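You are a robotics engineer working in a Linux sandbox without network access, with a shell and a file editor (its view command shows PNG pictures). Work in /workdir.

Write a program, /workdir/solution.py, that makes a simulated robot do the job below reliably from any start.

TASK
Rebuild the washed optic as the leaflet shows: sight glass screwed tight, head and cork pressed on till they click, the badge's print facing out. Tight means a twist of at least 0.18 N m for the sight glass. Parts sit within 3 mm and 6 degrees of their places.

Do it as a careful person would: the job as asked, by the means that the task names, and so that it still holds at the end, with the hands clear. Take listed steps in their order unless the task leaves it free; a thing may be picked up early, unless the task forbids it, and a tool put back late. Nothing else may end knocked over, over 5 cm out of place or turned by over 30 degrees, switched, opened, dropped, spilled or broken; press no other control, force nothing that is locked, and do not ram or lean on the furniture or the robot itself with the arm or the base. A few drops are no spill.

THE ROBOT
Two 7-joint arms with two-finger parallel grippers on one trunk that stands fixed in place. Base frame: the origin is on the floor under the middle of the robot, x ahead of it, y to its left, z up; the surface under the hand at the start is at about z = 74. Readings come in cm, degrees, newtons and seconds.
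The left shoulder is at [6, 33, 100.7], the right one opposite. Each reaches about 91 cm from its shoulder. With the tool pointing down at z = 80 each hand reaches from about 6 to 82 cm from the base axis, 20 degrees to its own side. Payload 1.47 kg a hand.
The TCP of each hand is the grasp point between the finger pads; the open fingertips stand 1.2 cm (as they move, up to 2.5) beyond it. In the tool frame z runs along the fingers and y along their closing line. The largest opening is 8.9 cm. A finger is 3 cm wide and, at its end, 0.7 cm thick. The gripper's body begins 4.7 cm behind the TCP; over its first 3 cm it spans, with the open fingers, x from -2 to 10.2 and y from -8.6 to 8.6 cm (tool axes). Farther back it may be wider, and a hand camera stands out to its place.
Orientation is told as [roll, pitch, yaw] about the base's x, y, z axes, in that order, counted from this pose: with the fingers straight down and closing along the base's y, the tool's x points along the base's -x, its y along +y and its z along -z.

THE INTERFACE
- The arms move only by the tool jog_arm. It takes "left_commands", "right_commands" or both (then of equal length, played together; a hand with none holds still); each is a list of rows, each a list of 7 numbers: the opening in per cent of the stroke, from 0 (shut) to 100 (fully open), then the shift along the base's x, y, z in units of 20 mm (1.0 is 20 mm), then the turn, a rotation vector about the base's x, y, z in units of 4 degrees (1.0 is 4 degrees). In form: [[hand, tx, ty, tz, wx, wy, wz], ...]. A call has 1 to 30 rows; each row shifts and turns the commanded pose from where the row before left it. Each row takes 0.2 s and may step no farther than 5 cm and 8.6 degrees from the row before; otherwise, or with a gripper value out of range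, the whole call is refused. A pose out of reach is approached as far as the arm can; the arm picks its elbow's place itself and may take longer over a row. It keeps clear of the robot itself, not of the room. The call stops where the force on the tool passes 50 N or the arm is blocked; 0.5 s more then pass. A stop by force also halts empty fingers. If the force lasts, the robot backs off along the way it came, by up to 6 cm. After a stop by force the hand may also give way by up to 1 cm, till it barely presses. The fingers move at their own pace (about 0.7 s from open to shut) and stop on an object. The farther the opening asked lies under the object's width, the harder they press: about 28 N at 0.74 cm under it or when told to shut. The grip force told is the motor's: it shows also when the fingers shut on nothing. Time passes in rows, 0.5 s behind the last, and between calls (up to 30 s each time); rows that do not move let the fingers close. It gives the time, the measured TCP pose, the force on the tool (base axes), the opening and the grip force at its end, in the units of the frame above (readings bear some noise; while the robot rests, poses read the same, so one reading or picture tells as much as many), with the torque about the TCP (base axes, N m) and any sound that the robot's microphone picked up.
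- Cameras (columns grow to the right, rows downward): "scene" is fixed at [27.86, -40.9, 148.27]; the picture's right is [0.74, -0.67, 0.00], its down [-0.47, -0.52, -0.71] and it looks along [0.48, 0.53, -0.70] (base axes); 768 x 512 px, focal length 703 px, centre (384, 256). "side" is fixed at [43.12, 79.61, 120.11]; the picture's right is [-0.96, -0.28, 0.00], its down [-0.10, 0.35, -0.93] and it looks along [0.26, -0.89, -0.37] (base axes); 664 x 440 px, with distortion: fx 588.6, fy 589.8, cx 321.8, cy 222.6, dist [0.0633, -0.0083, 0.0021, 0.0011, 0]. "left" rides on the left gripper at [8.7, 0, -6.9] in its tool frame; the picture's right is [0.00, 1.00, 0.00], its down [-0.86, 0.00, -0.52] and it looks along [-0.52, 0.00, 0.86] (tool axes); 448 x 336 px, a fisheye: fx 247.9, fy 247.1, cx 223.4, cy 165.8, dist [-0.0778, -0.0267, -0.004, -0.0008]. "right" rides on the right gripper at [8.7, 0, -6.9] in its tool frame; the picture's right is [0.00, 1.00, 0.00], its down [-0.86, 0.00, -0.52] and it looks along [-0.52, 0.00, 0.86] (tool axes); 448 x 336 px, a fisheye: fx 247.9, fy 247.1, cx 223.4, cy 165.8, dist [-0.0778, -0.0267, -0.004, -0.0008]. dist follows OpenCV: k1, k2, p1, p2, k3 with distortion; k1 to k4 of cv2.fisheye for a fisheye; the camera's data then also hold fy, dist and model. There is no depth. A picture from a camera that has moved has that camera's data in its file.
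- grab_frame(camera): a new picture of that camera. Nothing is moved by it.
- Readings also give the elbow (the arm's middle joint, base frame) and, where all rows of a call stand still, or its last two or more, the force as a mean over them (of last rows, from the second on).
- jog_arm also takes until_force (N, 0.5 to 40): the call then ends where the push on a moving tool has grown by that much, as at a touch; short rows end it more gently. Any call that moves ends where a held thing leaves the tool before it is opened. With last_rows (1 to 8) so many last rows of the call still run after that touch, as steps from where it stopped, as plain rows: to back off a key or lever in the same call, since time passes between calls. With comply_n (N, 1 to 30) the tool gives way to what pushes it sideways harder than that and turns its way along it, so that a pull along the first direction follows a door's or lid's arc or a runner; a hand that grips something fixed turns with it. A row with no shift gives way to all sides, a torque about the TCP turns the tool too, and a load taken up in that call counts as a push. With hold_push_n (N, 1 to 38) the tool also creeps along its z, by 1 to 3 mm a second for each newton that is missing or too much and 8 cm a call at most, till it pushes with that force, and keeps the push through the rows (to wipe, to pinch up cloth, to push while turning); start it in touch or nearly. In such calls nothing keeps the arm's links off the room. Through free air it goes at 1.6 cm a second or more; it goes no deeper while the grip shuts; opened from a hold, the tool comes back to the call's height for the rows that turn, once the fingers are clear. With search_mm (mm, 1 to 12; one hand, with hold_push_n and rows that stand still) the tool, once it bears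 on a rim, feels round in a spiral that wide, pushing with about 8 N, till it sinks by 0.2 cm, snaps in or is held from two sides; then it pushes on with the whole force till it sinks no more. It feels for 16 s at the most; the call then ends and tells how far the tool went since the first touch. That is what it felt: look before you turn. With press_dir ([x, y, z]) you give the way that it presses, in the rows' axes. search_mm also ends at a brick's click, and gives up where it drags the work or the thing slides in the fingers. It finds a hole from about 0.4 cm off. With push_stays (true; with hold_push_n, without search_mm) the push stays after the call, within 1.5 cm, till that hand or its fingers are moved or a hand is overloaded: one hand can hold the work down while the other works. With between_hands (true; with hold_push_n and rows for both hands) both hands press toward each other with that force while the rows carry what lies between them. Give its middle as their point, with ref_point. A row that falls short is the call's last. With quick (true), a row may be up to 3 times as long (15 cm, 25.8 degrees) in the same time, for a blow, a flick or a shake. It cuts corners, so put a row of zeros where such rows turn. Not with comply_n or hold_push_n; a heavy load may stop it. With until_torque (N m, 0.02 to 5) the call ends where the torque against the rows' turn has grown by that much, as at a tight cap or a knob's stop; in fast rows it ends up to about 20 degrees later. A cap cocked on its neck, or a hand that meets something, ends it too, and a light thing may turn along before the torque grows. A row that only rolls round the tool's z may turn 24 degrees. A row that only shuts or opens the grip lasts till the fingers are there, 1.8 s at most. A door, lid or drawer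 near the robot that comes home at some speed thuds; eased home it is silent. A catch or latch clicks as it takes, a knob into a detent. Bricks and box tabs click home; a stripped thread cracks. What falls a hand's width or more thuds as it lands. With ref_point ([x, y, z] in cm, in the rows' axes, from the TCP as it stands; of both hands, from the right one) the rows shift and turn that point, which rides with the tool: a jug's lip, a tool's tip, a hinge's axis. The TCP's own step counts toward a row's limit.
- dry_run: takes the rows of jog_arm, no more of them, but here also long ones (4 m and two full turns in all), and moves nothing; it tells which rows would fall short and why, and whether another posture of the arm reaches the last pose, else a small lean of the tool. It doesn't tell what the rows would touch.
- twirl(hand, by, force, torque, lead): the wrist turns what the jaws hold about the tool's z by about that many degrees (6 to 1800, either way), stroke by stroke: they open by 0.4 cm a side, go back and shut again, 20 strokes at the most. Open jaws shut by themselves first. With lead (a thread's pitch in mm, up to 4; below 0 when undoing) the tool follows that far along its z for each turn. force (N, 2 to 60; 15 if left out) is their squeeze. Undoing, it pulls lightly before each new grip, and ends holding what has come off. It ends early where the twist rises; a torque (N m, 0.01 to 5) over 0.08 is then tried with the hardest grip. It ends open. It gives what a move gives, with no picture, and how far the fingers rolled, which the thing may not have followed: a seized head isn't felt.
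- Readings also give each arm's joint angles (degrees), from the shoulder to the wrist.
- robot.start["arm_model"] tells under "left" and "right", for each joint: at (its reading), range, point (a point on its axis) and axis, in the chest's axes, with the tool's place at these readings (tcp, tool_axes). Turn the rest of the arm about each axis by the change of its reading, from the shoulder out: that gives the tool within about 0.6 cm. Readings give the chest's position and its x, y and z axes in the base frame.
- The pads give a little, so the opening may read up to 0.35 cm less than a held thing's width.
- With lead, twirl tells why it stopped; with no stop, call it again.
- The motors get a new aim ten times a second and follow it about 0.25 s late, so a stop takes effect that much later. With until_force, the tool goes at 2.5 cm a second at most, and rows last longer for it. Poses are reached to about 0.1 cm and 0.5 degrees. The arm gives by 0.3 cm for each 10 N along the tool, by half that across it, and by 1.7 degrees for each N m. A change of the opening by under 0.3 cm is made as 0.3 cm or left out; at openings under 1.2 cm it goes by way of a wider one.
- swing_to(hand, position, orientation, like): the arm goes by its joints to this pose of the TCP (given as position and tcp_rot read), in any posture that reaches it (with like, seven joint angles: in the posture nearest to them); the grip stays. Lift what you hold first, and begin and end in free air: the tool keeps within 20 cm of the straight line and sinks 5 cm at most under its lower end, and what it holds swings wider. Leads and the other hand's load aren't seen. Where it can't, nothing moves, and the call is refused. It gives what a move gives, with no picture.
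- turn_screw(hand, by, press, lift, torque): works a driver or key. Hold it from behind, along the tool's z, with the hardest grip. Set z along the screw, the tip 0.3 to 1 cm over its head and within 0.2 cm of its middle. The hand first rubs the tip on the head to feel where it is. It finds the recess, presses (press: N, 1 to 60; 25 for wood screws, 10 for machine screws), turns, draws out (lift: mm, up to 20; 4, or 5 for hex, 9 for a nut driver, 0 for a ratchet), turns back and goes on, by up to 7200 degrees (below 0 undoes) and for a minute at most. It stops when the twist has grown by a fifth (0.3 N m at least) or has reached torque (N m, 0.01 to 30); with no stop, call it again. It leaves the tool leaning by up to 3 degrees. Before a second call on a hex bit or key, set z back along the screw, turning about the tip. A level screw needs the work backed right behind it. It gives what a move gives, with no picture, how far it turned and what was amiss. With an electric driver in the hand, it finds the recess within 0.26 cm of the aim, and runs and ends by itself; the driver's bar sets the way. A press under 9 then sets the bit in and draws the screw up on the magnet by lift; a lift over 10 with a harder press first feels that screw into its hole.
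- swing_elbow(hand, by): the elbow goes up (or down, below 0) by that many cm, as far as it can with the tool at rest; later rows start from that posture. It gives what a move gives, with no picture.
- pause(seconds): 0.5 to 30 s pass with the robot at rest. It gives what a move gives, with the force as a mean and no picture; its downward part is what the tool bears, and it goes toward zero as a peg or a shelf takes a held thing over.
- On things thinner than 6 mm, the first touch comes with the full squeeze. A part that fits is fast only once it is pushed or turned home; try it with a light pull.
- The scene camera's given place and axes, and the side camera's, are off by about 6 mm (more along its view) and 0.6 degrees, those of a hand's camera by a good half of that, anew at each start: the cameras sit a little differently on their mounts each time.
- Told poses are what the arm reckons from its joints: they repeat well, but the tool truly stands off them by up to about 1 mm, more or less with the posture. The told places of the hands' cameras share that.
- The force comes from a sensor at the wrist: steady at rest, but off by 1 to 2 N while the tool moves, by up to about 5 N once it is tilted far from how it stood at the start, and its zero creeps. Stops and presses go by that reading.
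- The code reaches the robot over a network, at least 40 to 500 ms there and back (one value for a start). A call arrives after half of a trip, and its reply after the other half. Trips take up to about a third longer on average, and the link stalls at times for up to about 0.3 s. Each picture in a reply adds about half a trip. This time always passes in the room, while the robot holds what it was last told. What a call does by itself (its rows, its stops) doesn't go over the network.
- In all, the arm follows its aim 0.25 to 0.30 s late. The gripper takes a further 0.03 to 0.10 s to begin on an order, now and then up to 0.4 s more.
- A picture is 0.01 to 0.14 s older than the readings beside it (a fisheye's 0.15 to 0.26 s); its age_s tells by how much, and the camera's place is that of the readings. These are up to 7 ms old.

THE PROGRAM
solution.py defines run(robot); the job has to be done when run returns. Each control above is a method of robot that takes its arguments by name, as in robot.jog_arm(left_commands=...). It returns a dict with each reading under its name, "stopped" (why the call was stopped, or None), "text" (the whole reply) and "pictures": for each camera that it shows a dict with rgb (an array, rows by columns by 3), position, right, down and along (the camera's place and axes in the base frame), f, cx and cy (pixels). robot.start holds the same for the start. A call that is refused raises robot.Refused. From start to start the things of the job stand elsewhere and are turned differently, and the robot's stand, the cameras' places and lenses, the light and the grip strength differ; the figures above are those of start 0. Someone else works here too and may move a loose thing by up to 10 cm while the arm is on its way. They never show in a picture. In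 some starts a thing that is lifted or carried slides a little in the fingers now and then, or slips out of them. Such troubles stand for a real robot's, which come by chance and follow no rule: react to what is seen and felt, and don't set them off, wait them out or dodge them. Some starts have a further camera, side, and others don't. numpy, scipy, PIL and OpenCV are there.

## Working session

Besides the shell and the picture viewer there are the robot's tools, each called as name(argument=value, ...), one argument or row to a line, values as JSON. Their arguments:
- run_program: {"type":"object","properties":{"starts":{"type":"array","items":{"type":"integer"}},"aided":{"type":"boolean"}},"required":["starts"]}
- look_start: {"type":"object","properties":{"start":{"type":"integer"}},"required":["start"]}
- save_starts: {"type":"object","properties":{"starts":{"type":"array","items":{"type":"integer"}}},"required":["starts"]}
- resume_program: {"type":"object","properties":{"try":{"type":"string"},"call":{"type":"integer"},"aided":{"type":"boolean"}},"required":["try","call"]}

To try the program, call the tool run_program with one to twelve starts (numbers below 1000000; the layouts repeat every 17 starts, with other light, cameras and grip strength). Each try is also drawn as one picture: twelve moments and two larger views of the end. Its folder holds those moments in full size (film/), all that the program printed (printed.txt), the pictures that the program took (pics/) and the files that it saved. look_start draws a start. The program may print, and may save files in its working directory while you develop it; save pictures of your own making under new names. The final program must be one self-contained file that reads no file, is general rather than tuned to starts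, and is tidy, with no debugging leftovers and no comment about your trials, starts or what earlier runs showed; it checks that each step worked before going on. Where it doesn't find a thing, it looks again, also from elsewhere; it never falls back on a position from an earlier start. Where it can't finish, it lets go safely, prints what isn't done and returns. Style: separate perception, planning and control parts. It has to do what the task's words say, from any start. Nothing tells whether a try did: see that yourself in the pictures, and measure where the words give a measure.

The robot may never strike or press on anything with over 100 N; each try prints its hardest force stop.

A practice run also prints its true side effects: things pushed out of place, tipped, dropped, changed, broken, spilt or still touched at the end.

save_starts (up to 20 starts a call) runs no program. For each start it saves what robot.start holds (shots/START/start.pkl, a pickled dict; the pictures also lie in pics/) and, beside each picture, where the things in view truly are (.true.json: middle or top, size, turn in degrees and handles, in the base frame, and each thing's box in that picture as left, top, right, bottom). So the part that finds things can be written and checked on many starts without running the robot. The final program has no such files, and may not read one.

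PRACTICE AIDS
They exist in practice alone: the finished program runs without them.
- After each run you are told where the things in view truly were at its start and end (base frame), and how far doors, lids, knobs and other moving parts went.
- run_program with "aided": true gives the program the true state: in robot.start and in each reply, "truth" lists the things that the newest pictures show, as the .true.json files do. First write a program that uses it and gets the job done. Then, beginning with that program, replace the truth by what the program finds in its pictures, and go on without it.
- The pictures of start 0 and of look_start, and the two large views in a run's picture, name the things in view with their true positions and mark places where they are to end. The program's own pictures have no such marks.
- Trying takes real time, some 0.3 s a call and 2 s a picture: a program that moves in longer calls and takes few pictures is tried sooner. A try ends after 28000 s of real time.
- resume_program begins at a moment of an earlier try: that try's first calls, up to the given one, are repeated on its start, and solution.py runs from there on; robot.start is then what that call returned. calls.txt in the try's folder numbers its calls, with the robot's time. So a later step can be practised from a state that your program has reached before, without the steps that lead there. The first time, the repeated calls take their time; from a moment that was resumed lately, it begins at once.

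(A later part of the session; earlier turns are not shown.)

run_program(
  starts=[97,98,99,100,101,102,103,104,105,106,107,108],
)

```text
start 97: the program ran to its end; ended at 638 s after 339 calls; force stops 0; side effects: none; picture: runs/083_start97/film.png
truly, at the start (base frame, cm): sealing ring middle [63.5, 14.5, 77.1], turned 80.0 degrees; valve spindle middle [69.5, 10.0, 78.3], turned 90.0 degrees; coil spring middle [63.7, 10.0, 77.7], turned 90.0 degrees; measure badge middle [69.5, 15.6, 76.2], turned -90.0 degrees; sight glass middle [54.9, -12.5, 76.1], turned -45.0 degrees; optic head middle [77.3, 10.9, 76.2], turned -114.0 degrees; cork sleeve middle [71.2, 2.1, 75.2], turned 166.0 degrees; tasting glass middle [58.0, -30.5, 77.5], turned 90.0 degrees; thumb nut middle [62.0, 45.0, 91.2], turned -90.0 degrees; tasting glass middle [66.8, -30.5, 77.5], turned 90.0 degrees; top cover middle [62.0, 50.0, 90.5], turned -90.0 degrees; steel barrel middle [62.0, 50.0, 83.7], turned -90.0 degrees; piston middle [62.0, 50.0, 87.6], turned -90.0 degrees; thumb nut middle [62.0, 55.0, 91.2], turned -90.0 degrees; tasting glass middle [75.6, -30.5, 77.5], turned 90.0 degrees; valve cage middle [62.0, 50.0, 78.7], turned -90.0 degrees
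truly, at the end (base frame, cm): sealing ring middle [61.4, -2.0, 81.8], turned -3.0 degrees; valve spindle middle [61.5, -2.0, 82.1], turned 90.0 degrees; coil spring middle [61.4, -2.1, 83.5], turned 90.0 degrees; measure badge middle [56.9, -2.0, 81.7], turned -90.0 degrees; sight glass middle [61.5, -2.0, 84.1], turned -83.0 degrees; optic head middle [61.5, -2.0, 87.7], turned -112.0 degrees; cork sleeve middle [61.5, -2.0, 88.4], turned -19.0 degrees; thumb nut middle [62.0, 55.0, 91.2], turned -90.0 degrees; top cover middle [62.0, 50.0, 90.5], turned -90.0 degrees; thumb nut middle [62.0, 45.0, 91.2], turned -90.0 degrees; steel barrel middle [62.0, 50.0, 83.7], turned -90.0 degrees; piston middle [62.0, 50.0, 87.6], turned -90.0 degrees
The optic is rebuilt.

start 98: the program ran to its end; ended at 895 s after 482 calls; force stops 0; side effects: none; picture: runs/083_start98/film.png
truly, at the start (base frame, cm): sealing ring middle [64.3, 20.6, 77.2], turned 83.0 degrees; valve spindle middle [69.5, 15.0, 78.3], turned 90.0 degrees; coil spring middle [63.7, 15.0, 77.7], turned 90.0 degrees; measure badge middle [69.5, 20.6, 76.2], turned -90.0 degrees; sight glass middle [76.4, 7.4, 76.1], turned 106.0 degrees; optic head middle [75.1, -1.6, 76.2], turned 54.0 degrees; cork sleeve middle [70.0, -16.9, 75.2], turned -146.0 degrees; thumb nut middle [62.0, 60.0, 91.2], turned -90.0 degrees; top cover middle [62.0, 55.0, 90.5], turned -90.0 degrees; thumb nut middle [62.0, 50.0, 91.2], turned -90.0 degrees; steel barrel middle [62.0, 55.0, 83.7], turned -90.0 degrees; tasting glass middle [58.0, -25.5, 77.5], turned 90.0 degrees; piston middle [62.0, 55.0, 87.6], turned -90.0 degrees; valve cage middle [62.0, 55.0, 78.7], turned -90.0 degrees
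truly, at the end (base frame, cm): sealing ring middle [61.5, 3.0, 81.8], turned 75.0 degrees; valve spindle middle [61.5, 3.0, 82.1], turned 16.0 degrees; coil spring middle [61.4, 3.0, 83.5], turned 89.0 degrees; measure badge middle [56.9, 3.0, 81.7], turned -90.0 degrees; sight glass middle [61.5, 3.0, 84.1], turned 154.0 degrees; optic head middle [61.5, 3.0, 87.7], turned 180.0 degrees; cork sleeve middle [61.5, 3.0, 88.4], turned -145.0 degrees; thumb nut middle [62.0, 50.0, 91.2], turned -90.0 degrees; thumb nut middle [62.0, 60.0, 91.2], turned -90.0 degrees; top cover middle [62.0, 55.0, 90.5], turned -90.0 degrees; steel barrel middle [62.0, 55.0, 83.7], turned -90.0 degrees; piston middle [62.0, 55.0, 87.6], turned -90.0 degrees
Once more: the fingers have missed the cork.
Once more: the cork is not where it was.
The optic is rebuilt.

start 99: the program ran to its end; ended at 730 s after 386 calls; force stops 0; side effects: none; picture: runs/083_start99/film.png
truly, at the start (base frame, cm): sealing ring middle [63.3, 10.6, 77.2], turned 93.0 degrees; valve spindle middle [69.5, 5.0, 78.3], turned 90.0 degrees; coil spring middle [63.7, 5.0, 77.7], turned 90.0 degrees; measure badge middle [69.5, 10.6, 76.2], turned -90.0 degrees; sight glass middle [45.6, 6.0, 76.1], turned -170.0 degrees; optic head middle [70.4, -3.0, 76.2], turned 16.0 degrees; cork sleeve middle [46.6, -2.1, 75.2], turned 76.0 degrees; tasting glass middle [58.0, -35.5, 77.5], turned 90.0 degrees; thumb nut middle [62.0, 40.0, 91.2], turned -90.0 degrees; tasting glass middle [66.8, -35.5, 77.5], turned 90.0 degrees; top cover middle [62.0, 45.0, 90.5], turned -90.0 degrees
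truly, at the end (base frame, cm): sealing ring middle [61.5, -7.0, 81.8], turned 106.0 degrees; valve spindle middle [61.5, -7.0, 82.1], turned 90.0 degrees; coil spring middle [61.5, -7.1, 83.5], turned 90.0 degrees; measure badge middle [56.9, -7.0, 81.7], turned -90.0 degrees; sight glass middle [61.5, -7.0, 84.1], turned -174.0 degrees; optic head middle [61.5, -7.0, 87.7], turned 142.0 degrees; cork sleeve middle [61.5, -7.0, 88.4], turned 73.0 degrees; thumb nut middle [62.0, 50.0, 91.2], turned -90.0 degrees; top cover middle [62.0, 45.0, 90.5], turned -90.0 degrees; thumb nut middle [62.0, 40.0, 91.2], turned -90.0 degrees; steel barrel middle [62.0, 45.0, 83.7], turned -90.0 degrees; piston middle [62.0, 45.0, 87.6], turned -90.0 degrees
Once more: a part has left the fingers.
The optic is rebuilt.

start 100: the program ran to its end; ended at 811 s after 448 calls; force stops 0; side effects: none; picture: runs/083_start100/film.png
truly, at the start (base frame, cm): sealing ring middle [69.8, 20.5, 77.1], turned 70.0 degrees; valve spindle middle [74.5, 15.0, 78.3], turned 90.0 degrees; coil spring middle [68.7, 15.0, 77.7], turned 90.0 degrees; measure badge middle [74.5, 20.6, 76.2], turned -90.0 degrees; sight glass middle [51.6, -13.2, 76.1], turned -165.0 degrees; optic head middle [75.6, -17.3, 76.2], turned -149.0 degrees; cork sleeve middle [77.7, -1.4, 75.2], turned 118.0 degrees; thumb nut middle [67.0, 60.0, 91.2], turned -90.0 degrees; top cover middle [67.0, 55.0, 90.5], turned -90.0 degrees; thumb nut middle [67.0, 50.0, 91.2], turned -90.0 degrees; tasting glass middle [63.0, -25.5, 77.5], turned 90.0 degrees; steel barrel middle [67.0, 55.0, 83.7], turned -90.0 degrees
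truly, at the end (base frame, cm): sealing ring middle [66.5, 3.1, 81.8], turned -83.0 degrees; valve spindle middle [66.5, 3.0, 82.1], turned 90.0 degrees; coil spring middle [66.5, 3.1, 83.5], turned 90.0 degrees; measure badge middle [61.9, 3.0, 81.7], turned -90.0 degrees; sight glass middle [66.5, 3.0, 84.1], turned -170.0 degrees; optic head middle [66.5, 3.0, 87.7], turned -127.0 degrees; cork sleeve middle [66.5, 3.0, 88.4], turned -144.0 degrees; thumb nut middle [67.0, 50.0, 91.2], turned -90.0 degrees; thumb nut middle [67.0, 60.0, 91.2], turned -90.0 degrees; top cover middle [67.0, 55.0, 90.5], turned -90.0 degrees
Once more: the sealing ring is not in the fingers.
The optic is rebuilt.

start 101: the program ran to its end; ended at 701 s after 357 calls; force stops 0; side effects: none; picture: runs/083_start101/film.png
truly, at the start (base frame, cm): sealing ring middle [58.2, 10.9, 77.2], turned 98.0 degrees; valve spindle middle [64.5, 5.0, 78.3], turned 90.0 degrees; coil spring middle [58.7, 5.0, 77.7], turned 90.0 degrees; measure badge middle [64.5, 10.6, 76.2], turned -90.0 degrees; sight glass middle [60.8, -16.5, 76.1], turned 149.0 degrees; optic head middle [65.3, -25.7, 76.2], turned -158.0 degrees; cork sleeve middle [44.9, -21.0, 75.2], turned 144.0 degrees; tasting glass middle [53.0, -35.5, 77.5], turned 90.0 degrees; thumb nut middle [57.0, 40.0, 91.2], turned -90.0 degrees; tasting glass middle [61.8, -35.5, 77.5], turned 90.0 degrees; top cover middle [57.0, 45.0, 90.5], turned -90.0 degrees; tasting glass middle [70.6, -35.5, 77.5], turned 90.0 degrees; red miniature middle [70.5, -44.0, 79.3], turned -90.0 degrees
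truly, at the end (base frame, cm): sealing ring middle [56.5, -6.9, 81.8], turned 104.0 degrees; valve spindle middle [56.5, -7.0, 82.1], turned 90.0 degrees; coil spring middle [56.5, -7.0, 83.5], turned 90.0 degrees; measure badge middle [51.9, -7.0, 81.7], turned -90.0 degrees; sight glass middle [56.5, -7.0, 84.1], turned 57.0 degrees; optic head middle [56.5, -7.0, 87.7], turned -90.0 degrees; cork sleeve middle [56.5, -7.0, 88.4], turned -178.0 degrees; thumb nut middle [57.0, 50.0, 91.2], turned -90.0 degrees; top cover middle [57.0, 45.0, 90.5], turned -90.0 degrees; thumb nut middle [57.0, 40.0, 91.2], turned -90.0 degrees; steel barrel middle [57.0, 45.0, 83.7], turned -90.0 degrees; piston middle [57.0, 45.0, 87.6], turned -90.0 degrees; valve cage middle [57.0, 45.0, 78.7], turned -90.0 degrees; tasting glass middle [53.0, -35.5, 77.5], turned 90.0 degrees; flight board middle [56.0, -60.0, 75.1], turned -90.0 degrees
The optic is rebuilt.

start 102: the program ran to its end; ended at 736 s after 408 calls; force stops 0; side effects: none; picture: runs/083_start102/film.png
truly, at the start (base frame, cm): sealing ring middle [63.5, 26.2, 77.2], turned 91.0 degrees; valve spindle middle [69.5, 20.0, 78.3], turned 90.0 degrees; coil spring middle [63.7, 20.0, 77.7], turned 90.0 degrees; measure badge middle [69.5, 25.6, 76.2], turned -90.0 degrees; sight glass middle [65.2, -12.3, 76.1], turned -94.0 degrees; optic head middle [73.6, 8.0, 76.2], turned -17.0 degrees; cork sleeve middle [80.1, 3.7, 75.2], turned 122.0 degrees; tasting glass middle [58.0, -20.5, 77.5], turned 90.0 degrees; tasting glass middle [66.8, -20.5, 77.5], turned 90.0 degrees; thumb nut middle [62.0, 55.0, 91.2], turned -90.0 degrees; tasting glass middle [75.6, -20.5, 77.5],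 turned 90.0 degrees; red miniature middle [75.5, -29.0, 79.3], turned -90.0 degrees; flight board middle [61.0, -45.0, 75.1], turned -90.0 degrees
truly, at the end (base frame, cm): sealing ring middle [61.5, 8.0, 81.8], turned -15.0 degrees; valve spindle middle [61.5, 8.0, 82.1], turned 87.0 degrees; coil spring middle [61.4, 8.0, 83.5], turned 85.0 degrees; measure badge middle [56.9, 8.0, 81.7], turned -90.0 degrees; sight glass middle [61.5, 8.0, 84.1], turned -14.0 degrees; optic head middle [61.5, 8.0, 87.7], turned -34.0 degrees; cork sleeve middle [61.5, 8.0, 88.4], turned 111.0 degrees; thumb nut middle [62.0, 55.0, 91.2], turned -90.0 degrees; top cover middle [62.0, 60.0, 90.5], turned -90.0 degrees; thumb nut middle [62.0, 65.0, 91.2], turned -90.0 degrees; steel barrel middle [62.0, 60.0, 83.7], turned -90.0 degrees; piston middle [62.0, 60.0, 87.6], turned -90.0 degrees
Once more: the head has been moved.
The optic is rebuilt.

start 103: the program ran to its end; ended at 675 s after 353 calls; force stops 0; side effects: none; picture: runs/083_start103/film.png
truly, at the start (base frame, cm): sealing ring middle [64.2, 19.6, 77.1], turned 115.0 degrees; valve spindle middle [69.5, 15.0, 78.3], turned 90.0 degrees; coil spring middle [63.7, 15.0, 77.7], turned 90.0 degrees; measure badge middle [69.5, 20.6, 76.2], turned -90.0 degrees; sight glass middle [53.0, 0.8, 76.1], turned 68.0 degrees; optic head middle [73.2, 5.1, 76.2], turned 42.0 degrees; cork sleeve middle [58.4, -5.8, 75.2], turned 101.0 degrees; tasting glass middle [58.0, -25.5, 77.5], turned 90.0 degrees; thumb nut middle [62.0, 50.0, 91.2], turned -90.0 degrees; tasting glass middle [66.8, -25.5, 77.5], turned 90.0 degrees; top cover middle [62.0, 55.0, 90.5], turned -90.0 degrees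; steel barrel middle [62.0, 55.0, 83.7], turned -90.0 degrees; tasting glass middle [75.6, -25.5, 77.5], turned 90.0 degrees; piston middle [62.0, 55.0, 87.6], turned -90.0 degrees; thumb nut middle [62.0, 60.0, 91.2], turned -90.0 degrees
truly, at the end (base frame, cm): sealing ring middle [61.5, 3.0, 81.8], turned 13.0 degrees; valve spindle middle [61.5, 3.0, 82.1], turned 90.0 degrees; coil spring middle [61.5, 3.0, 83.5], turned 90.0 degrees; measure badge middle [56.9, 3.0, 81.7], turned -90.0 degrees; sight glass middle [61.5, 3.0, 84.1], turned 53.0 degrees; optic head middle [61.5, 3.0, 87.7], turned -56.0 degrees; cork sleeve middle [61.5, 3.0, 88.4], turned 1.0 degrees; thumb nut middle [62.0, 50.0, 91.2], turned -90.0 degrees; thumb nut middle [62.0, 60.0, 91.2], turned -90.0 degrees; top cover middle [62.0, 55.0, 90.5], turned -90.0 degrees; steel barrel middle [62.0, 55.0, 83.7], turned -90.0 degrees; piston middle [62.0, 55.0, 87.6], turned -90.0 degrees
The optic is rebuilt.

start 104: the program ran to its end; ended at 555 s after 289 calls; force stops 0; side effects: none; picture: runs/083_start104/film.png
truly, at the start (base frame, cm): sealing ring middle [59.3, 20.7, 77.2], turned 83.0 degrees; valve spindle middle [64.5, 15.0, 78.3], turned 90.0 degrees; coil spring middle [58.7, 15.0, 77.7], turned 90.0 degrees; measure badge middle [64.5, 20.6, 76.2], turned -90.0 degrees; sight glass middle [47.0, -1.8, 76.1], turned -75.0 degrees; optic head middle [59.3, -10.9, 76.2], turned -157.0 degrees; cork sleeve middle [58.6, -5.2, 75.2], turned 92.0 degrees; tasting glass middle [53.0, -25.5, 77.5], turned 90.0 degrees; thumb nut middle [57.0, 50.0, 91.2], turned -90.0 degrees; tasting glass middle [61.8, -25.5, 77.5], turned 90.0 degrees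; top cover middle [57.0, 55.0, 90.5], turned -90.0 degrees
truly, at the end (base frame, cm): sealing ring middle [56.5, 3.1, 81.8], turned -85.0 degrees; valve spindle middle [56.5, 3.1, 82.1], turned 90.0 degrees; coil spring middle [56.4, 3.1, 83.5], turned 90.0 degrees; measure badge middle [51.9, 3.0, 81.7], turned -90.0 degrees; sight glass middle [56.5, 3.0, 84.1], turned -98.0 degrees; optic head middle [56.5, 3.0, 87.7], turned 108.0 degrees; cork sleeve middle [56.5, 3.0, 88.4], turned 4.0 degrees; thumb nut middle [57.0, 50.0, 91.2], turned -90.0 degrees; thumb nut middle [57.0, 60.0, 91.2], turned -90.0 degrees; top cover middle [57.0, 55.0, 90.5], turned -90.0 degrees; steel barrel middle [57.0, 55.0, 83.7], turned -90.0 degrees; piston middle [57.0, 55.0, 87.6], turned -90.0 degrees; valve cage middle [57.0, 55.0, 78.7], turned -90.0 degrees; flight board middle [56.0, -50.0, 75.1], turned -90.0 degrees
The optic is rebuilt.

start 105: the program ran to its end; ended at 751 s after 382 calls; force stops 0; side effects: none; picture: runs/083_start105/film.png
truly, at the start (base frame, cm): sealing ring middle [68.7, 20.8, 77.2], turned 90.0 degrees; valve spindle middle [74.5, 15.0, 78.3], turned 90.0 degrees; coil spring middle [68.7, 15.0, 77.7], turned 90.0 degrees; measure badge middle [74.5, 20.6, 76.2], turned -90.0 degrees; sight glass middle [60.4, -4.8, 76.1], turned 44.0 degrees; optic head middle [78.2, -1.0, 76.2], turned -165.0 degrees; cork sleeve middle [66.5, -13.8, 75.2], turned -28.0 degrees; tasting glass middle [63.0, -25.5, 77.5], turned 90.0 degrees; thumb nut middle [67.0, 60.0, 91.2], turned -90.0 degrees; tasting glass middle [71.8, -25.5, 77.5], turned 90.0 degrees; top cover middle [67.0, 55.0, 90.5], turned -90.0 degrees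; thumb nut middle [67.0, 50.0, 91.2], turned -90.0 degrees; steel barrel middle [67.0, 55.0, 83.7], turned -90.0 degrees; piston middle [67.0, 55.0, 87.6], turned -90.0 degrees
truly, at the end (base frame, cm): sealing ring middle [66.5, 3.1, 81.8], turned 80.0 degrees; valve spindle middle [66.5, 3.1, 82.1], turned 89.0 degrees; coil spring middle [66.5, 3.1, 83.5], turned 90.0 degrees; measure badge middle [61.9, 3.1, 81.7], turned -90.0 degrees; sight glass middle [66.5, 3.0, 84.1], turned -17.0 degrees; optic head middle [66.5, 3.0, 87.7], turned 22.0 degrees; cork sleeve middle [66.5, 3.0, 88.4], turned -36.0 degrees; thumb nut middle [67.0, 50.0, 91.2], turned -90.0 degrees; top cover middle [67.0, 55.0, 90.5], turned -90.0 degrees
The optic is rebuilt.

start 106: the program ran to its end; ended at 646 s after 315 calls; force stops 0; side effects: none; picture: runs/083_start106/film.png
truly, at the start (base frame, cm): sealing ring middle [63.7, 10.8, 77.2], turned 90.0 degrees; valve spindle middle [69.5, 5.0, 78.3], turned 90.0 degrees; coil spring middle [63.7, 5.0, 77.7], turned 90.0 degrees; measure badge middle [69.5, 10.6, 76.2], turned -90.0 degrees; sight glass middle [54.3, -14.2, 76.1], turned 51.0 degrees; optic head middle [66.7, 17.8, 76.2], turned -55.0 degrees; cork sleeve middle [78.8, 1.0, 75.2], turned 121.0 degrees; thumb nut middle [62.0, 40.0, 91.2], turned -90.0 degrees; top cover middle [62.0, 45.0, 90.5], turned -90.0 degrees; steel barrel middle [62.0, 45.0, 83.7], turned -90.0 degrees; thumb nut middle [62.0, 50.0, 91.2], turned -90.0 degrees; piston middle [62.0, 45.0, 87.6], turned -90.0 degrees; tasting glass middle [58.0, -35.5, 77.5], turned 90.0 degrees; valve cage middle [62.0, 45.0, 78.7], turned -90.0 degrees; tasting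 glass middle [66.8, -35.5, 77.5], turned 90.0 degrees
truly, at the end (base frame, cm): sealing ring middle [61.5, -7.0, 81.8], turned 87.0 degrees; valve spindle middle [61.5, -7.0, 82.1], turned 90.0 degrees; coil spring middle [61.6, -7.0, 83.5], turned 90.0 degrees; measure badge middle [56.9, -7.0, 81.7], turned -90.0 degrees; sight glass middle [61.5, -7.0, 84.1], turned 1.0 degrees; optic head middle [61.5, -7.0, 87.7], turned -130.0 degrees; cork sleeve middle [61.5, -7.0, 88.4], turned 130.0 degrees; thumb nut middle [62.0, 50.0, 91.2], turned -90.0 degrees; top cover middle [62.0, 45.0, 90.5], turned -90.0 degrees; thumb nut middle [62.0, 40.0, 91.2], turned -90.0 degrees; steel barrel middle [62.0, 45.0, 83.7], turned -90.0 degrees; piston middle [62.0, 45.0, 87.6], turned -90.0 degrees
The optic is rebuilt.

start 107: the program ran to its end; ended at 601 s after 303 calls; force stops 0; side effects: none; picture: runs/083_start107/film.png
truly, at the start (base frame, cm): sealing ring middle [60.7, 21.1, 77.0], turned 96.0 degrees; valve spindle middle [64.5, 15.0, 78.3], turned 90.0 degrees; coil spring middle [58.7, 15.0, 77.7], turned 90.0 degrees; measure badge middle [64.5, 20.6, 76.2], turned -90.0 degrees; sight glass middle [45.6, 3.5, 76.1], turned 42.0 degrees; optic head middle [47.4, -7.4, 76.2], turned -39.0 degrees; cork sleeve middle [55.9, -10.8, 75.2], turned 59.0 degrees; tasting glass middle [53.0, -25.5, 77.5], turned 90.0 degrees; tasting glass middle [61.8, -25.5, 77.5], turned 90.0 degrees; thumb nut middle [57.0, 50.0, 91.2], turned -90.0 degrees
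truly, at the end (base frame, cm): sealing ring middle [56.6, 3.0, 81.8], turned 76.0 degrees; valve spindle middle [56.5, 3.0, 82.1], turned 90.0 degrees; coil spring middle [56.5, 3.0, 83.5], turned 90.0 degrees; measure badge middle [51.9, 3.0, 81.7], turned -90.0 degrees; sight glass middle [56.5, 3.0, 84.1], turned 70.0 degrees; optic head middle [56.5, 3.0, 87.7], turned -38.0 degrees; cork sleeve middle [56.5, 3.0, 88.4], turned 59.0 degrees; thumb nut middle [57.0, 60.0, 91.2], turned -90.0 degrees; top cover middle [57.0, 55.0, 90.5], turned -90.0 degrees; steel barrel middle [57.0, 55.0, 83.7], turned -90.0 degrees; valve cage middle [57.0, 55.0, 78.7], turned -90.0 degrees; flight board middle [56.0, -50.0, 75.1], turned -90.0 degrees
Once more: the fingers have missed the sight glass.
Once more: the sight glass has been moved.
The optic is rebuilt.

start 108: the program ran to its end; ended at 691 s after 377 calls; force stops 0; side effects: none; picture: runs/083_start108/film.png
truly, at the start (base frame, cm): sealing ring middle [62.9, 25.4, 77.1], turned 96.0 degrees; valve spindle middle [69.5, 20.0, 78.3], turned 90.0 degrees; coil spring middle [63.7, 20.0, 77.7], turned 90.0 degrees; measure badge middle [69.5, 25.6, 76.2], turned -90.0 degrees; sight glass middle [50.4, 11.3, 76.1], turned -24.0 degrees; optic head middle [76.8, 28.2, 76.2], turned 33.0 degrees; cork sleeve middle [75.5, -0.5, 75.2], turned 165.0 degrees; tasting glass middle [58.0, -20.5, 77.5], turned 90.0 degrees; tasting glass middle [66.8, -20.5, 77.5], turned 90.0 degrees; tasting glass middle [75.6, -20.5, 77.5], turned 90.0 degrees; red miniature middle [75.5, -29.0, 79.3], turned -90.0 degrees; thumb nut middle [62.0, 55.0, 91.2], turned -90.0 degrees
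truly, at the end (base frame, cm): sealing ring middle [61.5, 8.0, 81.8], turned 75.0 degrees; valve spindle middle [61.5, 8.0, 82.1], turned 12.0 degrees; coil spring middle [61.5, 8.0, 83.5], turned 87.0 degrees; measure badge middle [56.9, 8.0, 81.7], turned -90.0 degrees; sight glass middle [61.5, 8.0, 84.1], turned -23.0 degrees; optic head middle [61.5, 8.0, 87.7], turned 28.0 degrees; cork sleeve middle [61.5, 8.0, 88.4], turned 154.0 degrees; thumb nut middle [62.0, 55.0, 91.2], turned -90.0 degrees; top cover middle [62.0, 60.0, 90.5], turned -90.0 degrees; thumb nut middle [62.0, 65.0, 91.2], turned -90.0 degrees; steel barrel middle [62.0, 60.0, 83.7], turned -90.0 degrees; piston middle [62.0, 60.0, 87.6], turned -90.0 degrees
Once more: the fingers have missed the head.
Once more: the head has been moved.
The optic is rebuilt.
```

View /workdir/runs/083_start99/film.png

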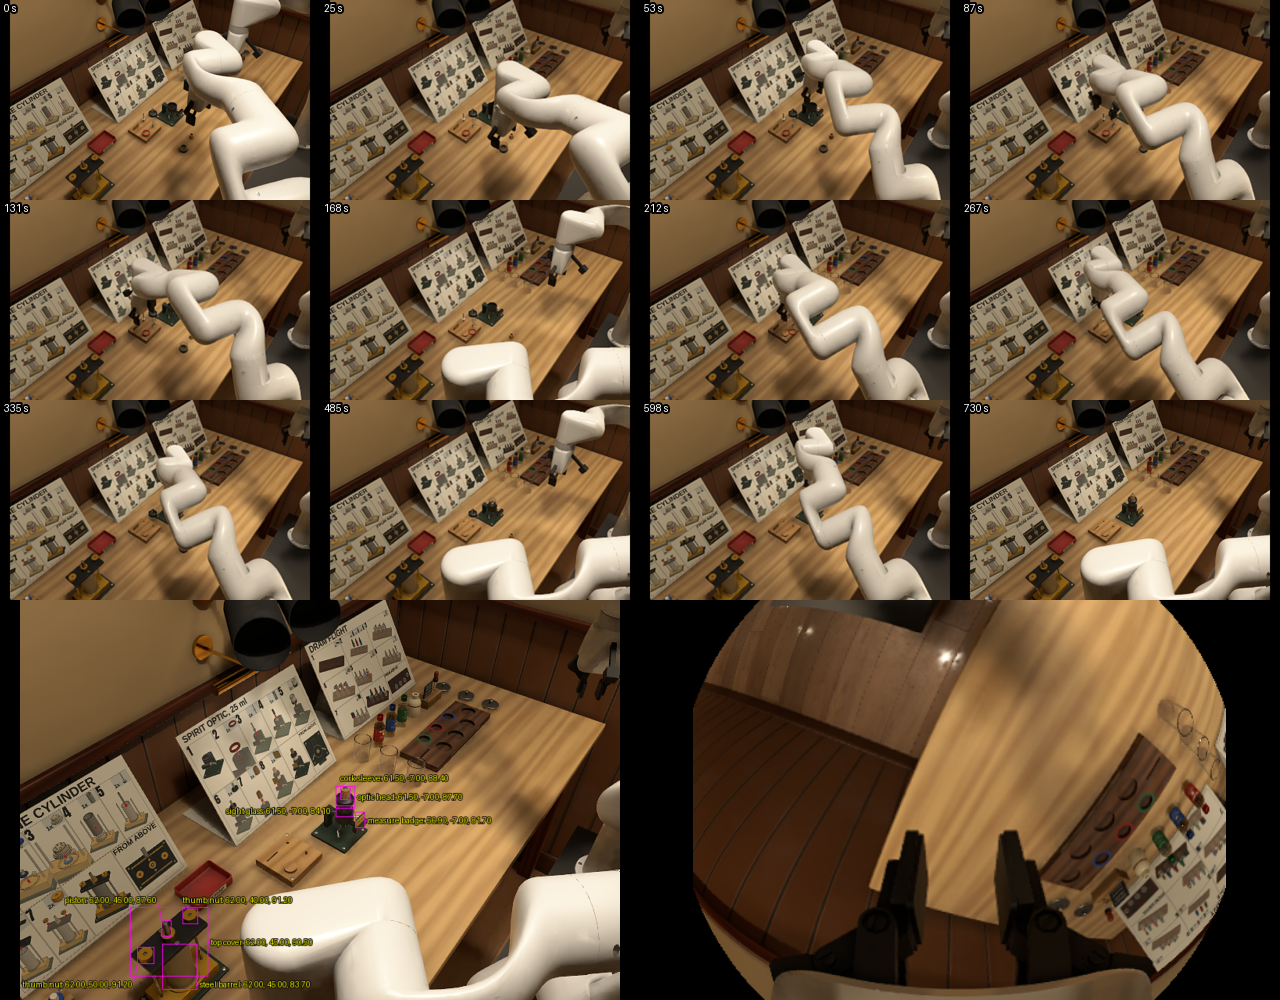

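View /workdir/runs/083_start98/film.png

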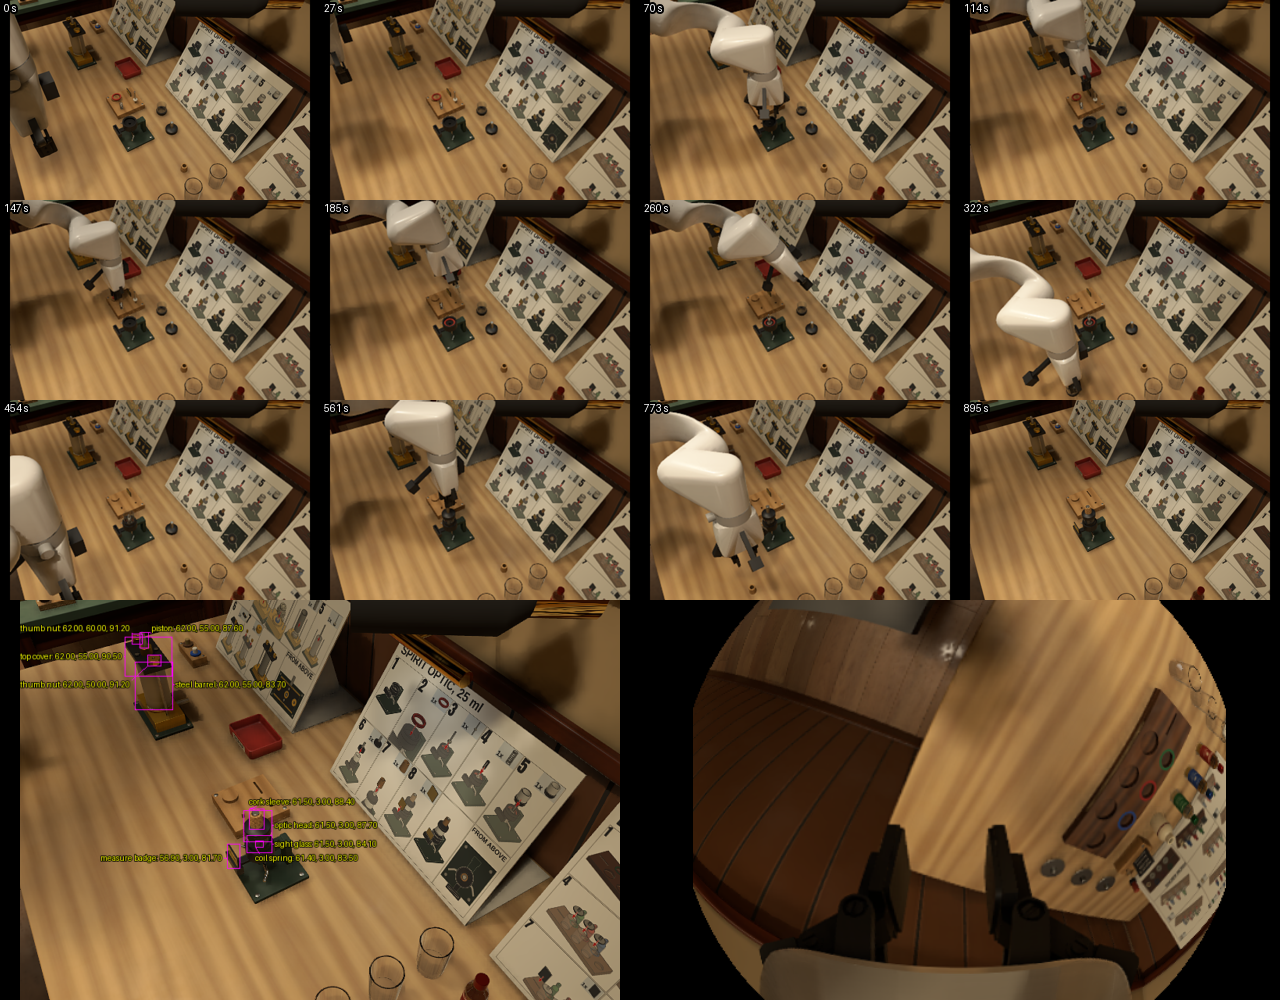

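```bash
cd /workdir/runs && ls 083_start99 083_start99/film; head -c 1500 083_start99/calls.txt; for s in 97 98 99 100 101 102 103 104 105 106 107 108; do echo "== $s: $(grep -c -i click 083_start$s/calls.txt) clicks, $(grep -c -i thud 083_start$s/calls.txt) thuds, $(grep -c -i twirl 083_start$s/calls.txt) twirls"; done
```

```text
083_start99:
calls.txt
film
film.png
pics
printed.txt
solution.py

083_start99/film:
00_0s.png
01_25s.png
02_53s.png
03_87s.png
04_131s.png
05_168s.png
06_212s.png
07_267s.png
08_335s.png
09_485s.png
10_598s.png
11_730s.png
1 2.8 s swing_to
2 5.2 s swing_to
3 8.2 s jog_arm
4 9.1 s jog_arm
5 10.3 s jog_arm
6 10.5 s grab_frame
7 12.5 s jog_arm
8 12.7 s grab_frame
9 14.6 s jog_arm
10 14.8 s grab_frame
11 17.9 s jog_arm
12 21.1 s jog_arm
13 24.9 s jog_arm
14 26.5 s jog_arm
15 27.9 s jog_arm
16 28.1 s grab_frame
17 30.1 s jog_arm
18 30.2 s grab_frame
19 32.3 s jog_arm
20 32.5 s grab_frame
21 41.0 s jog_arm
22 42.6 s jog_arm
23 43.5 s jog_arm
24 43.7 s grab_frame
25 44.6 s jog_arm
26 47.9 s jog_arm
27 48.7 s jog_arm
28 48.9 s grab_frame
29 49.8 s jog_arm
30 53.1 s jog_arm
31 54.0 s jog_arm
32 54.1 s grab_frame
33 55.1 s jog_arm
34 58.3 s jog_arm
35 59.2 s jog_arm
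36 59.4 s grab_frame
37 62.7 s jog_arm
38 69.3 s jog_arm
39 71.8 s jog_arm
40 72.7 s jog_arm
41 76.3 s jog_arm
42 77.6 s jog_arm
43 79.4 s jog_arm
44 81.3 s jog_arm
45 82.2 s jog_arm
46 82.3 s grab_frame
47 83.3 s jog_arm
48 86.5 s jog_arm
49 87.4 s jog_arm
50 87.5 s grab_frame
51 88.5 s jog_arm
52 91.8 s jog_arm
53 92.6 s jog_arm
54 92.8 s grab_frame
55 114.6 s jog_arm
56 120.5 s jog_arm
57 121.3 s jog_arm
58 121.5 s grab_frame
59 122.4 s jog_arm
60 125.7 s jog_arm
61 126.5 s jog_arm
62 126.7 s grab_frame
63 127.7 s jog_arm
64 130.9 s jog_arm
65 131.8 s jog_arm
66 131.9 s grab_frame
67 135.3 s jog_arm
68 141.2 s jog_arm
69 142.2 s jog_arm
70 144.3 s jog_arm
71 146.4 s jog_arm
72 147.6 s jog_arm
73 148.9 s jog_arm
74 150.9 s jog_arm
75 152.2 s jog_arm
76 153.2 s jog_arm
77 154.3 s jog_arm
78 155.8 s jog_arm
79 156.6 s jog_arm
80 159.3 s jog_a== 97: 0 clicks, 0 thuds, 2 twirls
== 98: 0 clicks, 0 thuds, 2 twirls
== 99: 0 clicks, 0 thuds, 2 twirls
== 100: 0 clicks, 0 thuds, 2 twirls
== 101: 0 clicks, 0 thuds, 2 twirls
== 102: 0 clicks, 0 thuds, 2 twirls
== 103: 0 clicks, 0 thuds, 2 twirls
== 104: 0 clicks, 0 thuds, 2 twirls
== 105: 0 clicks, 0 thuds, 2 twirls
== 106: 0 clicks, 0 thuds, 2 twirls
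== 107: 0 clicks, 0 thuds, 2 twirls
== 108: 0 clicks, 0 thuds, 2 twirls
```

```bash
cd /workdir/runs && ls 083_start99/pics | tr '\n' ' '; echo; ls 083_start100/pics | grep png | tr '\n' ' '; echo; sed -n 76,100p 083_start99/calls.txt; grep -n "left the fingers\|is not in the fingers" -B6 -A3 ../solution.py
```

```text
000_left.json 000_left.png 000_right.json 000_right.png 000_scene.json 000_scene.png 000_side.json 000_side.png 008_right.json 008_right.png 010_right.json 010_right.png 012_right.json 012_right.png 020_left.json 020_left.png 023_left.json 023_left.png 025_left.json 025_left.png 030_left.json 030_left.png 035_left.json 035_left.png 040_left.json 040_left.png 045_left.json 045_left.png 058_left.json 058_left.png 063_left.json 063_left.png 068_left.json 068_left.png 074_left.json 074_left.png 078_left.json 078_left.png 083_left.json 083_left.png 108_right.json 108_right.png 110_right.json 110_right.png 112_right.json 112_right.png 119_left.json 119_left.png 122_left.json 122_left.png 124_left.json 124_left.png 128_left.json 128_left.png 133_left.json 133_left.png 137_left.json 137_left.png 142_left.json 142_left.png 146_left.json 146_left.png 150_left.json 150_left.png 155_left.json 155_left.png 175_left.json 175_left.png 177_left.json 177_left.png 180_left.json 180_left.png 185_left.json 185_left.png 205_left.json 205_left.png 208_left.json 208_left.png 212_left.json 212_left.png 230_left.json 230_left.png 233_left.json 233_left.png 237_left.json 237_left.png 265_left.json 265_left.png 276_right.json 276_right.png 282_right.json 282_right.png 313_left.json 313_left.png 317_left.json 317_left.png 350_left.json 350_left.png 353_left.json 353_left.png 357_left.json 357_left.png 393_left.json 393_left.png 397_left.json 397_left.png 403_left.json 403_left.png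 427_left.json 427_left.png 
000_left.png 000_right.png 000_scene.png 000_side.png 009_right.png 011_right.png 013_right.png 021_left.png 023_left.png 026_left.png 031_left.png 036_left.png 041_left.png 045_left.png 059_left.png 063_left.png 068_left.png 074_left.png 078_left.png 083_left.png 105_right.png 107_right.png 109_right.png 116_left.png 118_left.png 120_left.png 125_left.png 130_left.png 132_left.png 136_left.png 141_left.png 161_left.png 163_left.png 167_left.png 171_left.png 194_left.png 198_left.png 202_left.png 221_left.png 224_left.png 228_left.png 257_left.png 268_right.png 274_right.png 303_left.png 307_left.png 339_left.png 350_right.png 356_right.png 385_left.png 389_left.png 456_left.png 461_left.png 467_left.png 491_left.png 
76 153.2 s jog_arm
77 154.3 s jog_arm
78 155.8 s jog_arm
79 156.6 s jog_arm
80 159.3 s jog_arm
81 160.9 s jog_arm
82 161.8 s jog_arm
83 165.0 s jog_arm
84 168.1 s jog_arm
85 168.9 s jog_arm
86 170.3 s jog_arm
87 170.5 s grab_frame
88 172.5 s jog_arm
89 172.7 s grab_frame
90 174.7 s jog_arm
91 174.8 s grab_frame
92 177.7 s jog_arm
93 180.8 s jog_arm
94 184.0 s jog_arm
95 184.9 s jog_arm
96 186.1 s jog_arm
97 186.3 s grab_frame
98 188.2 s jog_arm
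99 188.4 s grab_frame
100 190.3 s jog_arm
1278-        """Go straight towards this pose through free air; tell whether the arm got there."""
1279-        for _ in range(4):
1280-            steps = straight_steps(self.pose, goal, step)
1281-            for first in range(0, len(steps), 30):
1282-                self.jog(steps[first:first + 30])
1283-                if self.stopped and "left the tool" in self.stopped:
1284:                    raise Mishap("a part has left the fingers")
1285-                if self.stopped:
1286-                    raise Trouble(f"the {self.side} arm was stopped: {self.stopped}")
1287-            miss, angle = np.linalg.norm(self.position - goal.position), self.pose.angle_to(goal)
--
1402-        below = self.hold.position[2] if self.held else TIP
1403-        self.at_work.travel(goal, self.scene.top(but=self.held) + below + 2.0)
1404-        self.check_hold()
1405-
1406-    def check_hold(self):
1407-        if self.held and not self.at_work.holds(self.held):
1408:            raise Mishap(f"the {self.held.name} is not in the fingers")
1409-
1410-    def look_about(self, point, turns):
1411-        arm, views = self.at_work, []
```

```bash
cd /workdir && cat src/f_job.py | sed -n 1,700p | tail -330
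```

```text
    def take(self, arm, part):
        """Measure a part from close by, grip it and lift it. A fallen one is carried upright if the grasp allows."""
        scene = self.scene
        self.call(arm).opening = part.gap
        if not scene.at_seat(part):
            self.measure(part)
        body = scene.loose[part]
        arm.opening = part.width + 1.0 if body.lies else part.gap
        grasp = choose_grasp(arm.reach, part, body, arm.opening, scene.obstacles(but=part), self.missed)
        if not self.close_on(part, grasp):
            self.missed.append(grasp)
            raise Mishap(f"the fingers have missed the {part.name}")
        grasp = grasp.at(arm.position)
        self.held, self.hold = part, hold_of(grasp, body)
        if arm.feel(1.0 * UP, step=0.3, force=10.0) and arm.holds(part):
            raise Mishap(f"the {part.name} does not come up")
        arm.rise(4.0)
        self.check_hold()
        righted = body.lies and (arm is self.builder or not part.nest) and righted_hold(part, grasp, body)
        if righted:
            self.hold, scene.loose[part] = righted, Body(part.shape, scene.under(body.middle))

    def take_ring(self):
        """Measure how the ring lies, and take it by its outside with the very ends of the fingers."""
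        scene, arm = self.scene, self.call(self.builder)
        arm.opening = STROKE
        last = scene.loose[RING].position
        views = self.look_about(at_height(last, scene.level + 14.0), (0.0, 90.0, 180.0))
        ring = scene.spot_ring(views, 3.0) or scene.spot_ring(views, 10.0)
        self.note(RING, ring, within=4.0)
        grasp = clearest(ring_grasps(arm.reach, ring), RING.gap, scene.obstacles(but=RING))
        back = -grasp.matrix[:, 2]
        arm.opening = RING.gap
        above = arm.reach.within_reach(grasp.at(grasp.position + 4.0 * back), spare=0.7)
        self.travel(above)
        arm.move(grasp.at(grasp.position + 1.0 * back), step=0.5, tolerance=0.12)
        if arm.feel(grasp.position - arm.position):
            arm.shift(0.12 * back)
        self.held, self.hold = RING, Pose(RING.hold * UP)
        for _ in range(3):
            arm.grip(RING.squeeze + 1.0)
            arm.opening = RING.squeeze
            arm.shift(0.3 * back, step=0.1)
            if arm.width < POST_RADIUS + 1.0:
                break
            arm.grip(RING.gap)  # the fingers have caught the post under it
        self.check_hold()
        arm.shift(1.0 * back, step=0.15)
        arm.move(above, step=1.0)
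        self.check_hold()

    def put_down(self):
        """Set the held part on a free place that the builder reaches. Tipped a little, it rights itself."""
        scene, arm, part = self.scene, self.at_work, self.held
        body, laid_over = scene.loose[part], self.hold.lean > 45.0
        place = free_place((arm.reach, self.builder.reach), scene.obstacles(but=part), scene.level, laid_over)
        place = place + (body.position[2] - scene.under(body.middle)[2] if body.lies else 0.0) * UP
        turn = 90.0 if body.lies else 180.0 if laid_over else 0.0
        yaw = arm.reach.upright(place).yaw + arm.reach.sign * turn
        self.travel(carrying(tipped(self.hold, 70.0), place + 2.0 * UP, yaw))
        arm.feel(-3.0 * UP)
        scene.loose[part] = Body(body.shape, place, turned((yaw - self.hold.yaw) * UP) @ body.matrix)
        self.let_go()

    def lay_down(self):
        """Lay a part that is held by its foot on its side, on a free place."""
        scene, arm, part = self.scene, self.at_work, self.held
        place = free_place((arm.reach,), scene.obstacles(but=part), scene.level, laid_over=True)
        way = arm.reach.upright(place).yaw
        pose = Pose(place + 3.0 * UP + heading(way), way + arm.reach.sign * 180.0, leaning(way, 60.0))
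        self.travel(pose.at(pose.to_base(-self.hold.position)))
        arm.feel(-3.0 * UP)
        scene.loose[part] = part.fallen.body(place, way, part.fallen.rests[0])
        self.let_go()

    def let_go(self):
        if self.held:
            self.at_work.grip(self.held.gap)
            self.held = None
        self.at_work.rise(4.0)

    # Fitting

    def over_seat(self, above):
        """Carry the held part to where its foot is this far above the mouth of its seat; give that pose."""
        reach, seat = self.builder.reach, self.scene.seat(self.held)
        foot = at_height(seat.position, self.scene.level + self.held.mouth + above)
        yaw = seat.yaw if self.held is BADGE else reach.upright(foot).yaw
        pose = carrying(self.hold, foot, reach.unwound(foot, yaw + 180.0 * (self.hold.lean > 45.0)))
        self.travel(pose.raised(0.5))
        self.builder.shift(pose.position - self.builder.position, step=0.12)
        return pose

    def sunk(self):
        """How far the held part's foot is below the mouth of its seat."""
        return self.scene.level + self.held.mouth + self.hold.position[2] - self.builder.position[2]

    def thread_in(self, play, depth, taps, funnel=0.0):
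        """Lower the held part by this depth into an opening with so much play; tap about until it goes in."""
        arm, pose = self.builder, self.over_seat(1.2)
        aim, foot = Aim(pose.yaw, play, funnel), pose.position - self.hold.position[2] * UP
        for _ in range(taps):
            offset = aim.best()
            arm.shift(at_height(pose.position + offset - arm.position, -0.4), step=0.1)
            arm.feel((self.sunk() - depth - 0.4) * UP, step=0.12, force=2.0)
            self.check_hold()
            if self.sunk() > 0.55 * depth:
                return True
            aim.blocked(offset, arm.pose.to_base(pose.to_tool(foot)) - foot)
            self.hold = self.hold.raised(max(0.0, -self.sunk()))  # it may have slid down in the fingers
            arm.shift((0.8 + self.sunk()) * UP)
        return False

    def work_in(self, depth):
        """Let the held part bear on the mouth of its seat, and feel round until it has sunk by this depth."""
        for _ in range(3):
            self.over_seat(0.8)
            self.builder.feel(-2.4 * UP)
            if self.sunk() < depth:
                self.builder.search(0.4)
            self.check_hold()
            if self.sunk() > depth:
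                return True
        return False

    def start_thread(self):
        """Stand the glass on its thread. A second grip at right angles centres it, and is too wide if it is cocked."""
        arm, yaw = self.builder, self.over_seat(1.2).yaw
        middle = at_height(self.scene.stand.position, self.scene.level + GLASS.mouth + GLASS.hold)
        for turn in (90.0, 0.0, 90.0, 0.0):
            arm.feel(-2.0 * UP)
            self.check_hold()
            arm.grip(GLASS.gap)
            arm.move(Pose(middle, yaw + arm.reach.sign * turn), tolerance=0.12)
            if arm.grip(GLASS.squeeze) < GLASS.width + 0.12:
                return True
            arm.shift(1.2 * UP, step=0.3)
            arm.shift(middle + 1.2 * UP - arm.position, step=0.1)
        return False

    def touch_top(self, part, opening):
        """Feel down onto a part on the stand with the fingers this far apart; give how proud it stands."""
        arm, top = self.builder, self.scene.seat(part).corners()[:, 2].max()
        arm.move(arm.reach.upright(at_height(self.scene.stand.position, top + TIP + 1.8)), tolerance=0.12)
        arm.grip(opening)
        arm.feel(-2.6 * UP)
        return arm.position[2] - fingertip(opening) - top

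    def press_on(self):
        """Press the held part onto its seat till it clicks or slides in the fingers, and let go."""
        self.builder.press(HARDEST_PUSH, self.held.mouth - self.held.seat[2] - self.sunk() + SLIDE)
        self.let_go()

    def press_home(self, part, straddle):
        """Until a part has clicked and is felt to be home, press on its top with the ends of the fingers."""
        arm = self.builder
        for _ in range(4):
            if not arm.latched:
                arm.press(HARDEST_PUSH, self.touch_top(part, straddle) + SLIDE)
                arm.grip(part.gap)
            home = self.touch_top(HEAD, 0.0) < 0.15
            arm.shift(2.0 * UP)
            if home and arm.latched:
                return
            arm.latched = False
        raise Trouble(f"the {part.name} does not click home")

    def take_inverted_cork(self):
        """Pinch the upper end of the cork on the stem. If that is its wide foot, take it off and tell so."""
        arm = self.builder
        grasp = arm.reach.upright(self.scene.seat(CORK).position + CORK.hold * UP)
        arm.move(grasp.raised(1.0), step=0.5, tolerance=0.12)
        inverted = arm.grip(CORK.squeeze) > CORK.width + 0.05
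        arm.grip(CORK.gap)
        if inverted:
            arm.move(grasp, step=0.5)
            arm.grip(CORK.squeeze)
            self.held, self.hold = CORK, Pose(CORK.hold * UP)
        arm.shift(3.5 * UP, step=0.4)
        return inverted

    def fit_ring(self):
        """The fingers come to rest on the cup's rim; the ring springs round and drops into the recess."""
        self.over_seat(1.0)
        self.builder.feel(-2.0 * UP)
        self.builder.grip(RING.gap - 0.4)
        self.held = None
        self.builder.shift(4.0 * UP)

    def flatten_ring(self):
        """Measure how the ring lies in the cup, and pat down a side that has caught on the rim."""
        arm, above = self.builder, self.scene.stand.position + (RIM + TIP + 3.5) * UP
        for _ in range(4):
            arm.opening = STROKE
            ring = self.scene.ring_in_cup(self.look_about(above, (0.0,)))
            if ring.lean < 5.0:
                return
            arm.opening = 3.0
            roll = arm.reach.roll(above, bearing(ring.axis) + 90.0) % 180.0
            arm.move(Pose(above - 2.0 * UP, arm.reach.yaw(above, max(roll, ROLLS[0]))))
            arm.feel(-2.0 * UP, force=6.0)
            arm.shift(3.0 * UP)
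        raise Trouble("the sealing ring does not lie flat")

    def fit_spindle(self):
        if not self.thread_in(play=(0.1, 0.1), depth=3.2, taps=30, funnel=0.8):
            raise Trouble("the spindle does not go into its hole")
        self.let_go()

    def fit_spring(self):
        if not self.thread_in(play=(0.1, 0.1), depth=3.9, taps=30):
            raise Trouble("the spring does not go over the spindle")
        self.let_go()

    def fit_glass(self):
        arm = self.builder
        if not (self.start_thread() and any(arm.twirl(1400.0, TIGHT, THREAD_PITCH) for _ in range(3))):
            arm.grip(GLASS.squeeze)
            if arm.feel(2.0 * UP, force=10.0):
                self.let_go()
                raise Trouble("the sight glass does not get tight")
            self.put_down()
            raise Mishap("the sight glass has not taken the thread")
        self.let_go()
        if self.touch_top(GLASS, 2.9) > 0.25:
            raise Trouble("the sight glass does not screw home")
        arm.shift(2.0 * UP)

    def fit_head(self):
        self.over_seat(1.2)
        self.builder.feel(-2.2 * UP)
        self.check_hold()
        self.press_on()
        self.press_home(HEAD, straddle=0.0)

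    def fit_cork(self):
        if not (self.thread_in(play=(0.04, 0.04), depth=0.85, taps=10, funnel=1.1) or self.work_in(0.9)):
            raise Trouble("the cork does not go over the stem")
        self.press_on()
        if not self.builder.latched and self.take_inverted_cork():
            self.lay_down()
            raise Mishap("the cork was upside down")
        self.press_home(CORK, straddle=1.55)

    def fit_badge(self):
        if not (self.thread_in(play=(0.045, 0.09), depth=1.2, taps=3) or self.work_in(0.7)):
            raise Trouble("the badge does not go into its slot")
        self.builder.feel(-0.8 * UP, force=5.0)
        self.let_go()

    def seen_seated(self, part):
        """Look at the part's seat, from other sides too if need be."""
        scene, arm = self.scene, self.call(self.builder)
        seat = scene.seat(part)
        height = max(scene.top(), seat.corners()[:, 2].max()) + TIP + 2.0
        arm.opening = STROKE
        for turn in (0.0, 35.0, 70.0):
            views = self.look_about(at_height(scene.stand.position, height), (turn,))
            if likeness(views, seat, scene.fixtures(), "grey") > part.seated_like:
                return True
        return False

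    def after_mishap(self, part):
        """Open the hand. A part that has slipped out is sought in its seat, and then all over the bar."""
        scene, arm = self.scene, self.at_work
        if not self.held:
            return arm.rise(4.0)
        below = scene.under(arm.position)
        self.let_go()
        if level_distance(below, scene.loose[part].position) > 3.0:
            scene.loose[part] = Body(part.shape, below)
        if level_distance(below, scene.seat(part).position) < 3.0 and self.seen_seated(part):
            scene.loose[part] = scene.seat(part)
        else:
            self.trace(part, self.survey(0.0), [scene.loose[part].middle])

    def fit(self, part, step):
        """One step of the leaflet, begun again if the part is moved or slips."""
        scene = self.scene
        for _ in range(ATTEMPTS):
            try:
                self.fetch(part)
                self.builder.latched = False
                step()
                done = self.seen_seated(part)
                scene.loose[part] = Body(part.shape, at_height(scene.seat(part).position, scene.level))
            except Mishap as mishap:
                print(f"Once more: {mishap}.")
                self.after_mishap(part)
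                done = part.nest and scene.at_seat(part)  # the parts from the tray only have to lie there
            if done:
                del scene.loose[part]
                return scene.fitted.append(part)
        raise Trouble(f"the {part.name} could not be fitted")

    def build(self):
        self.prepare()
        self.fit(RING, self.fit_ring)
        self.flatten_ring()
        self.fit(SPINDLE, self.fit_spindle)
        self.fit(SPRING, self.fit_spring)
        self.fit(GLASS, self.fit_glass)
        self.fit(HEAD, self.fit_head)
        self.fit(CORK, self.fit_cork)
        self.fit(BADGE, self.fit_badge)

    def withdraw(self):
        """Set down what is still in the hand, and get clear."""
        try:
            if self.held:
                self.at_work.rise(4.0)
                self.put_down()
        except Mishap:
            self.let_go()
        self.park()


def run(robot):
    job = Job(robot)
    try:
        job.build()
        print("The optic is rebuilt.")
    except (Trouble, robot.Refused) as trouble:
        missing = ", ".join(part.name for part in PARTS if part not in job.scene.fitted)
        print(f"Stopped: {trouble}. Not fitted: {missing}.")
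    try:
        job.withdraw()
    except (Trouble, robot.Refused) as trouble:
        print(f"The hand is not clear: {trouble}.")
```

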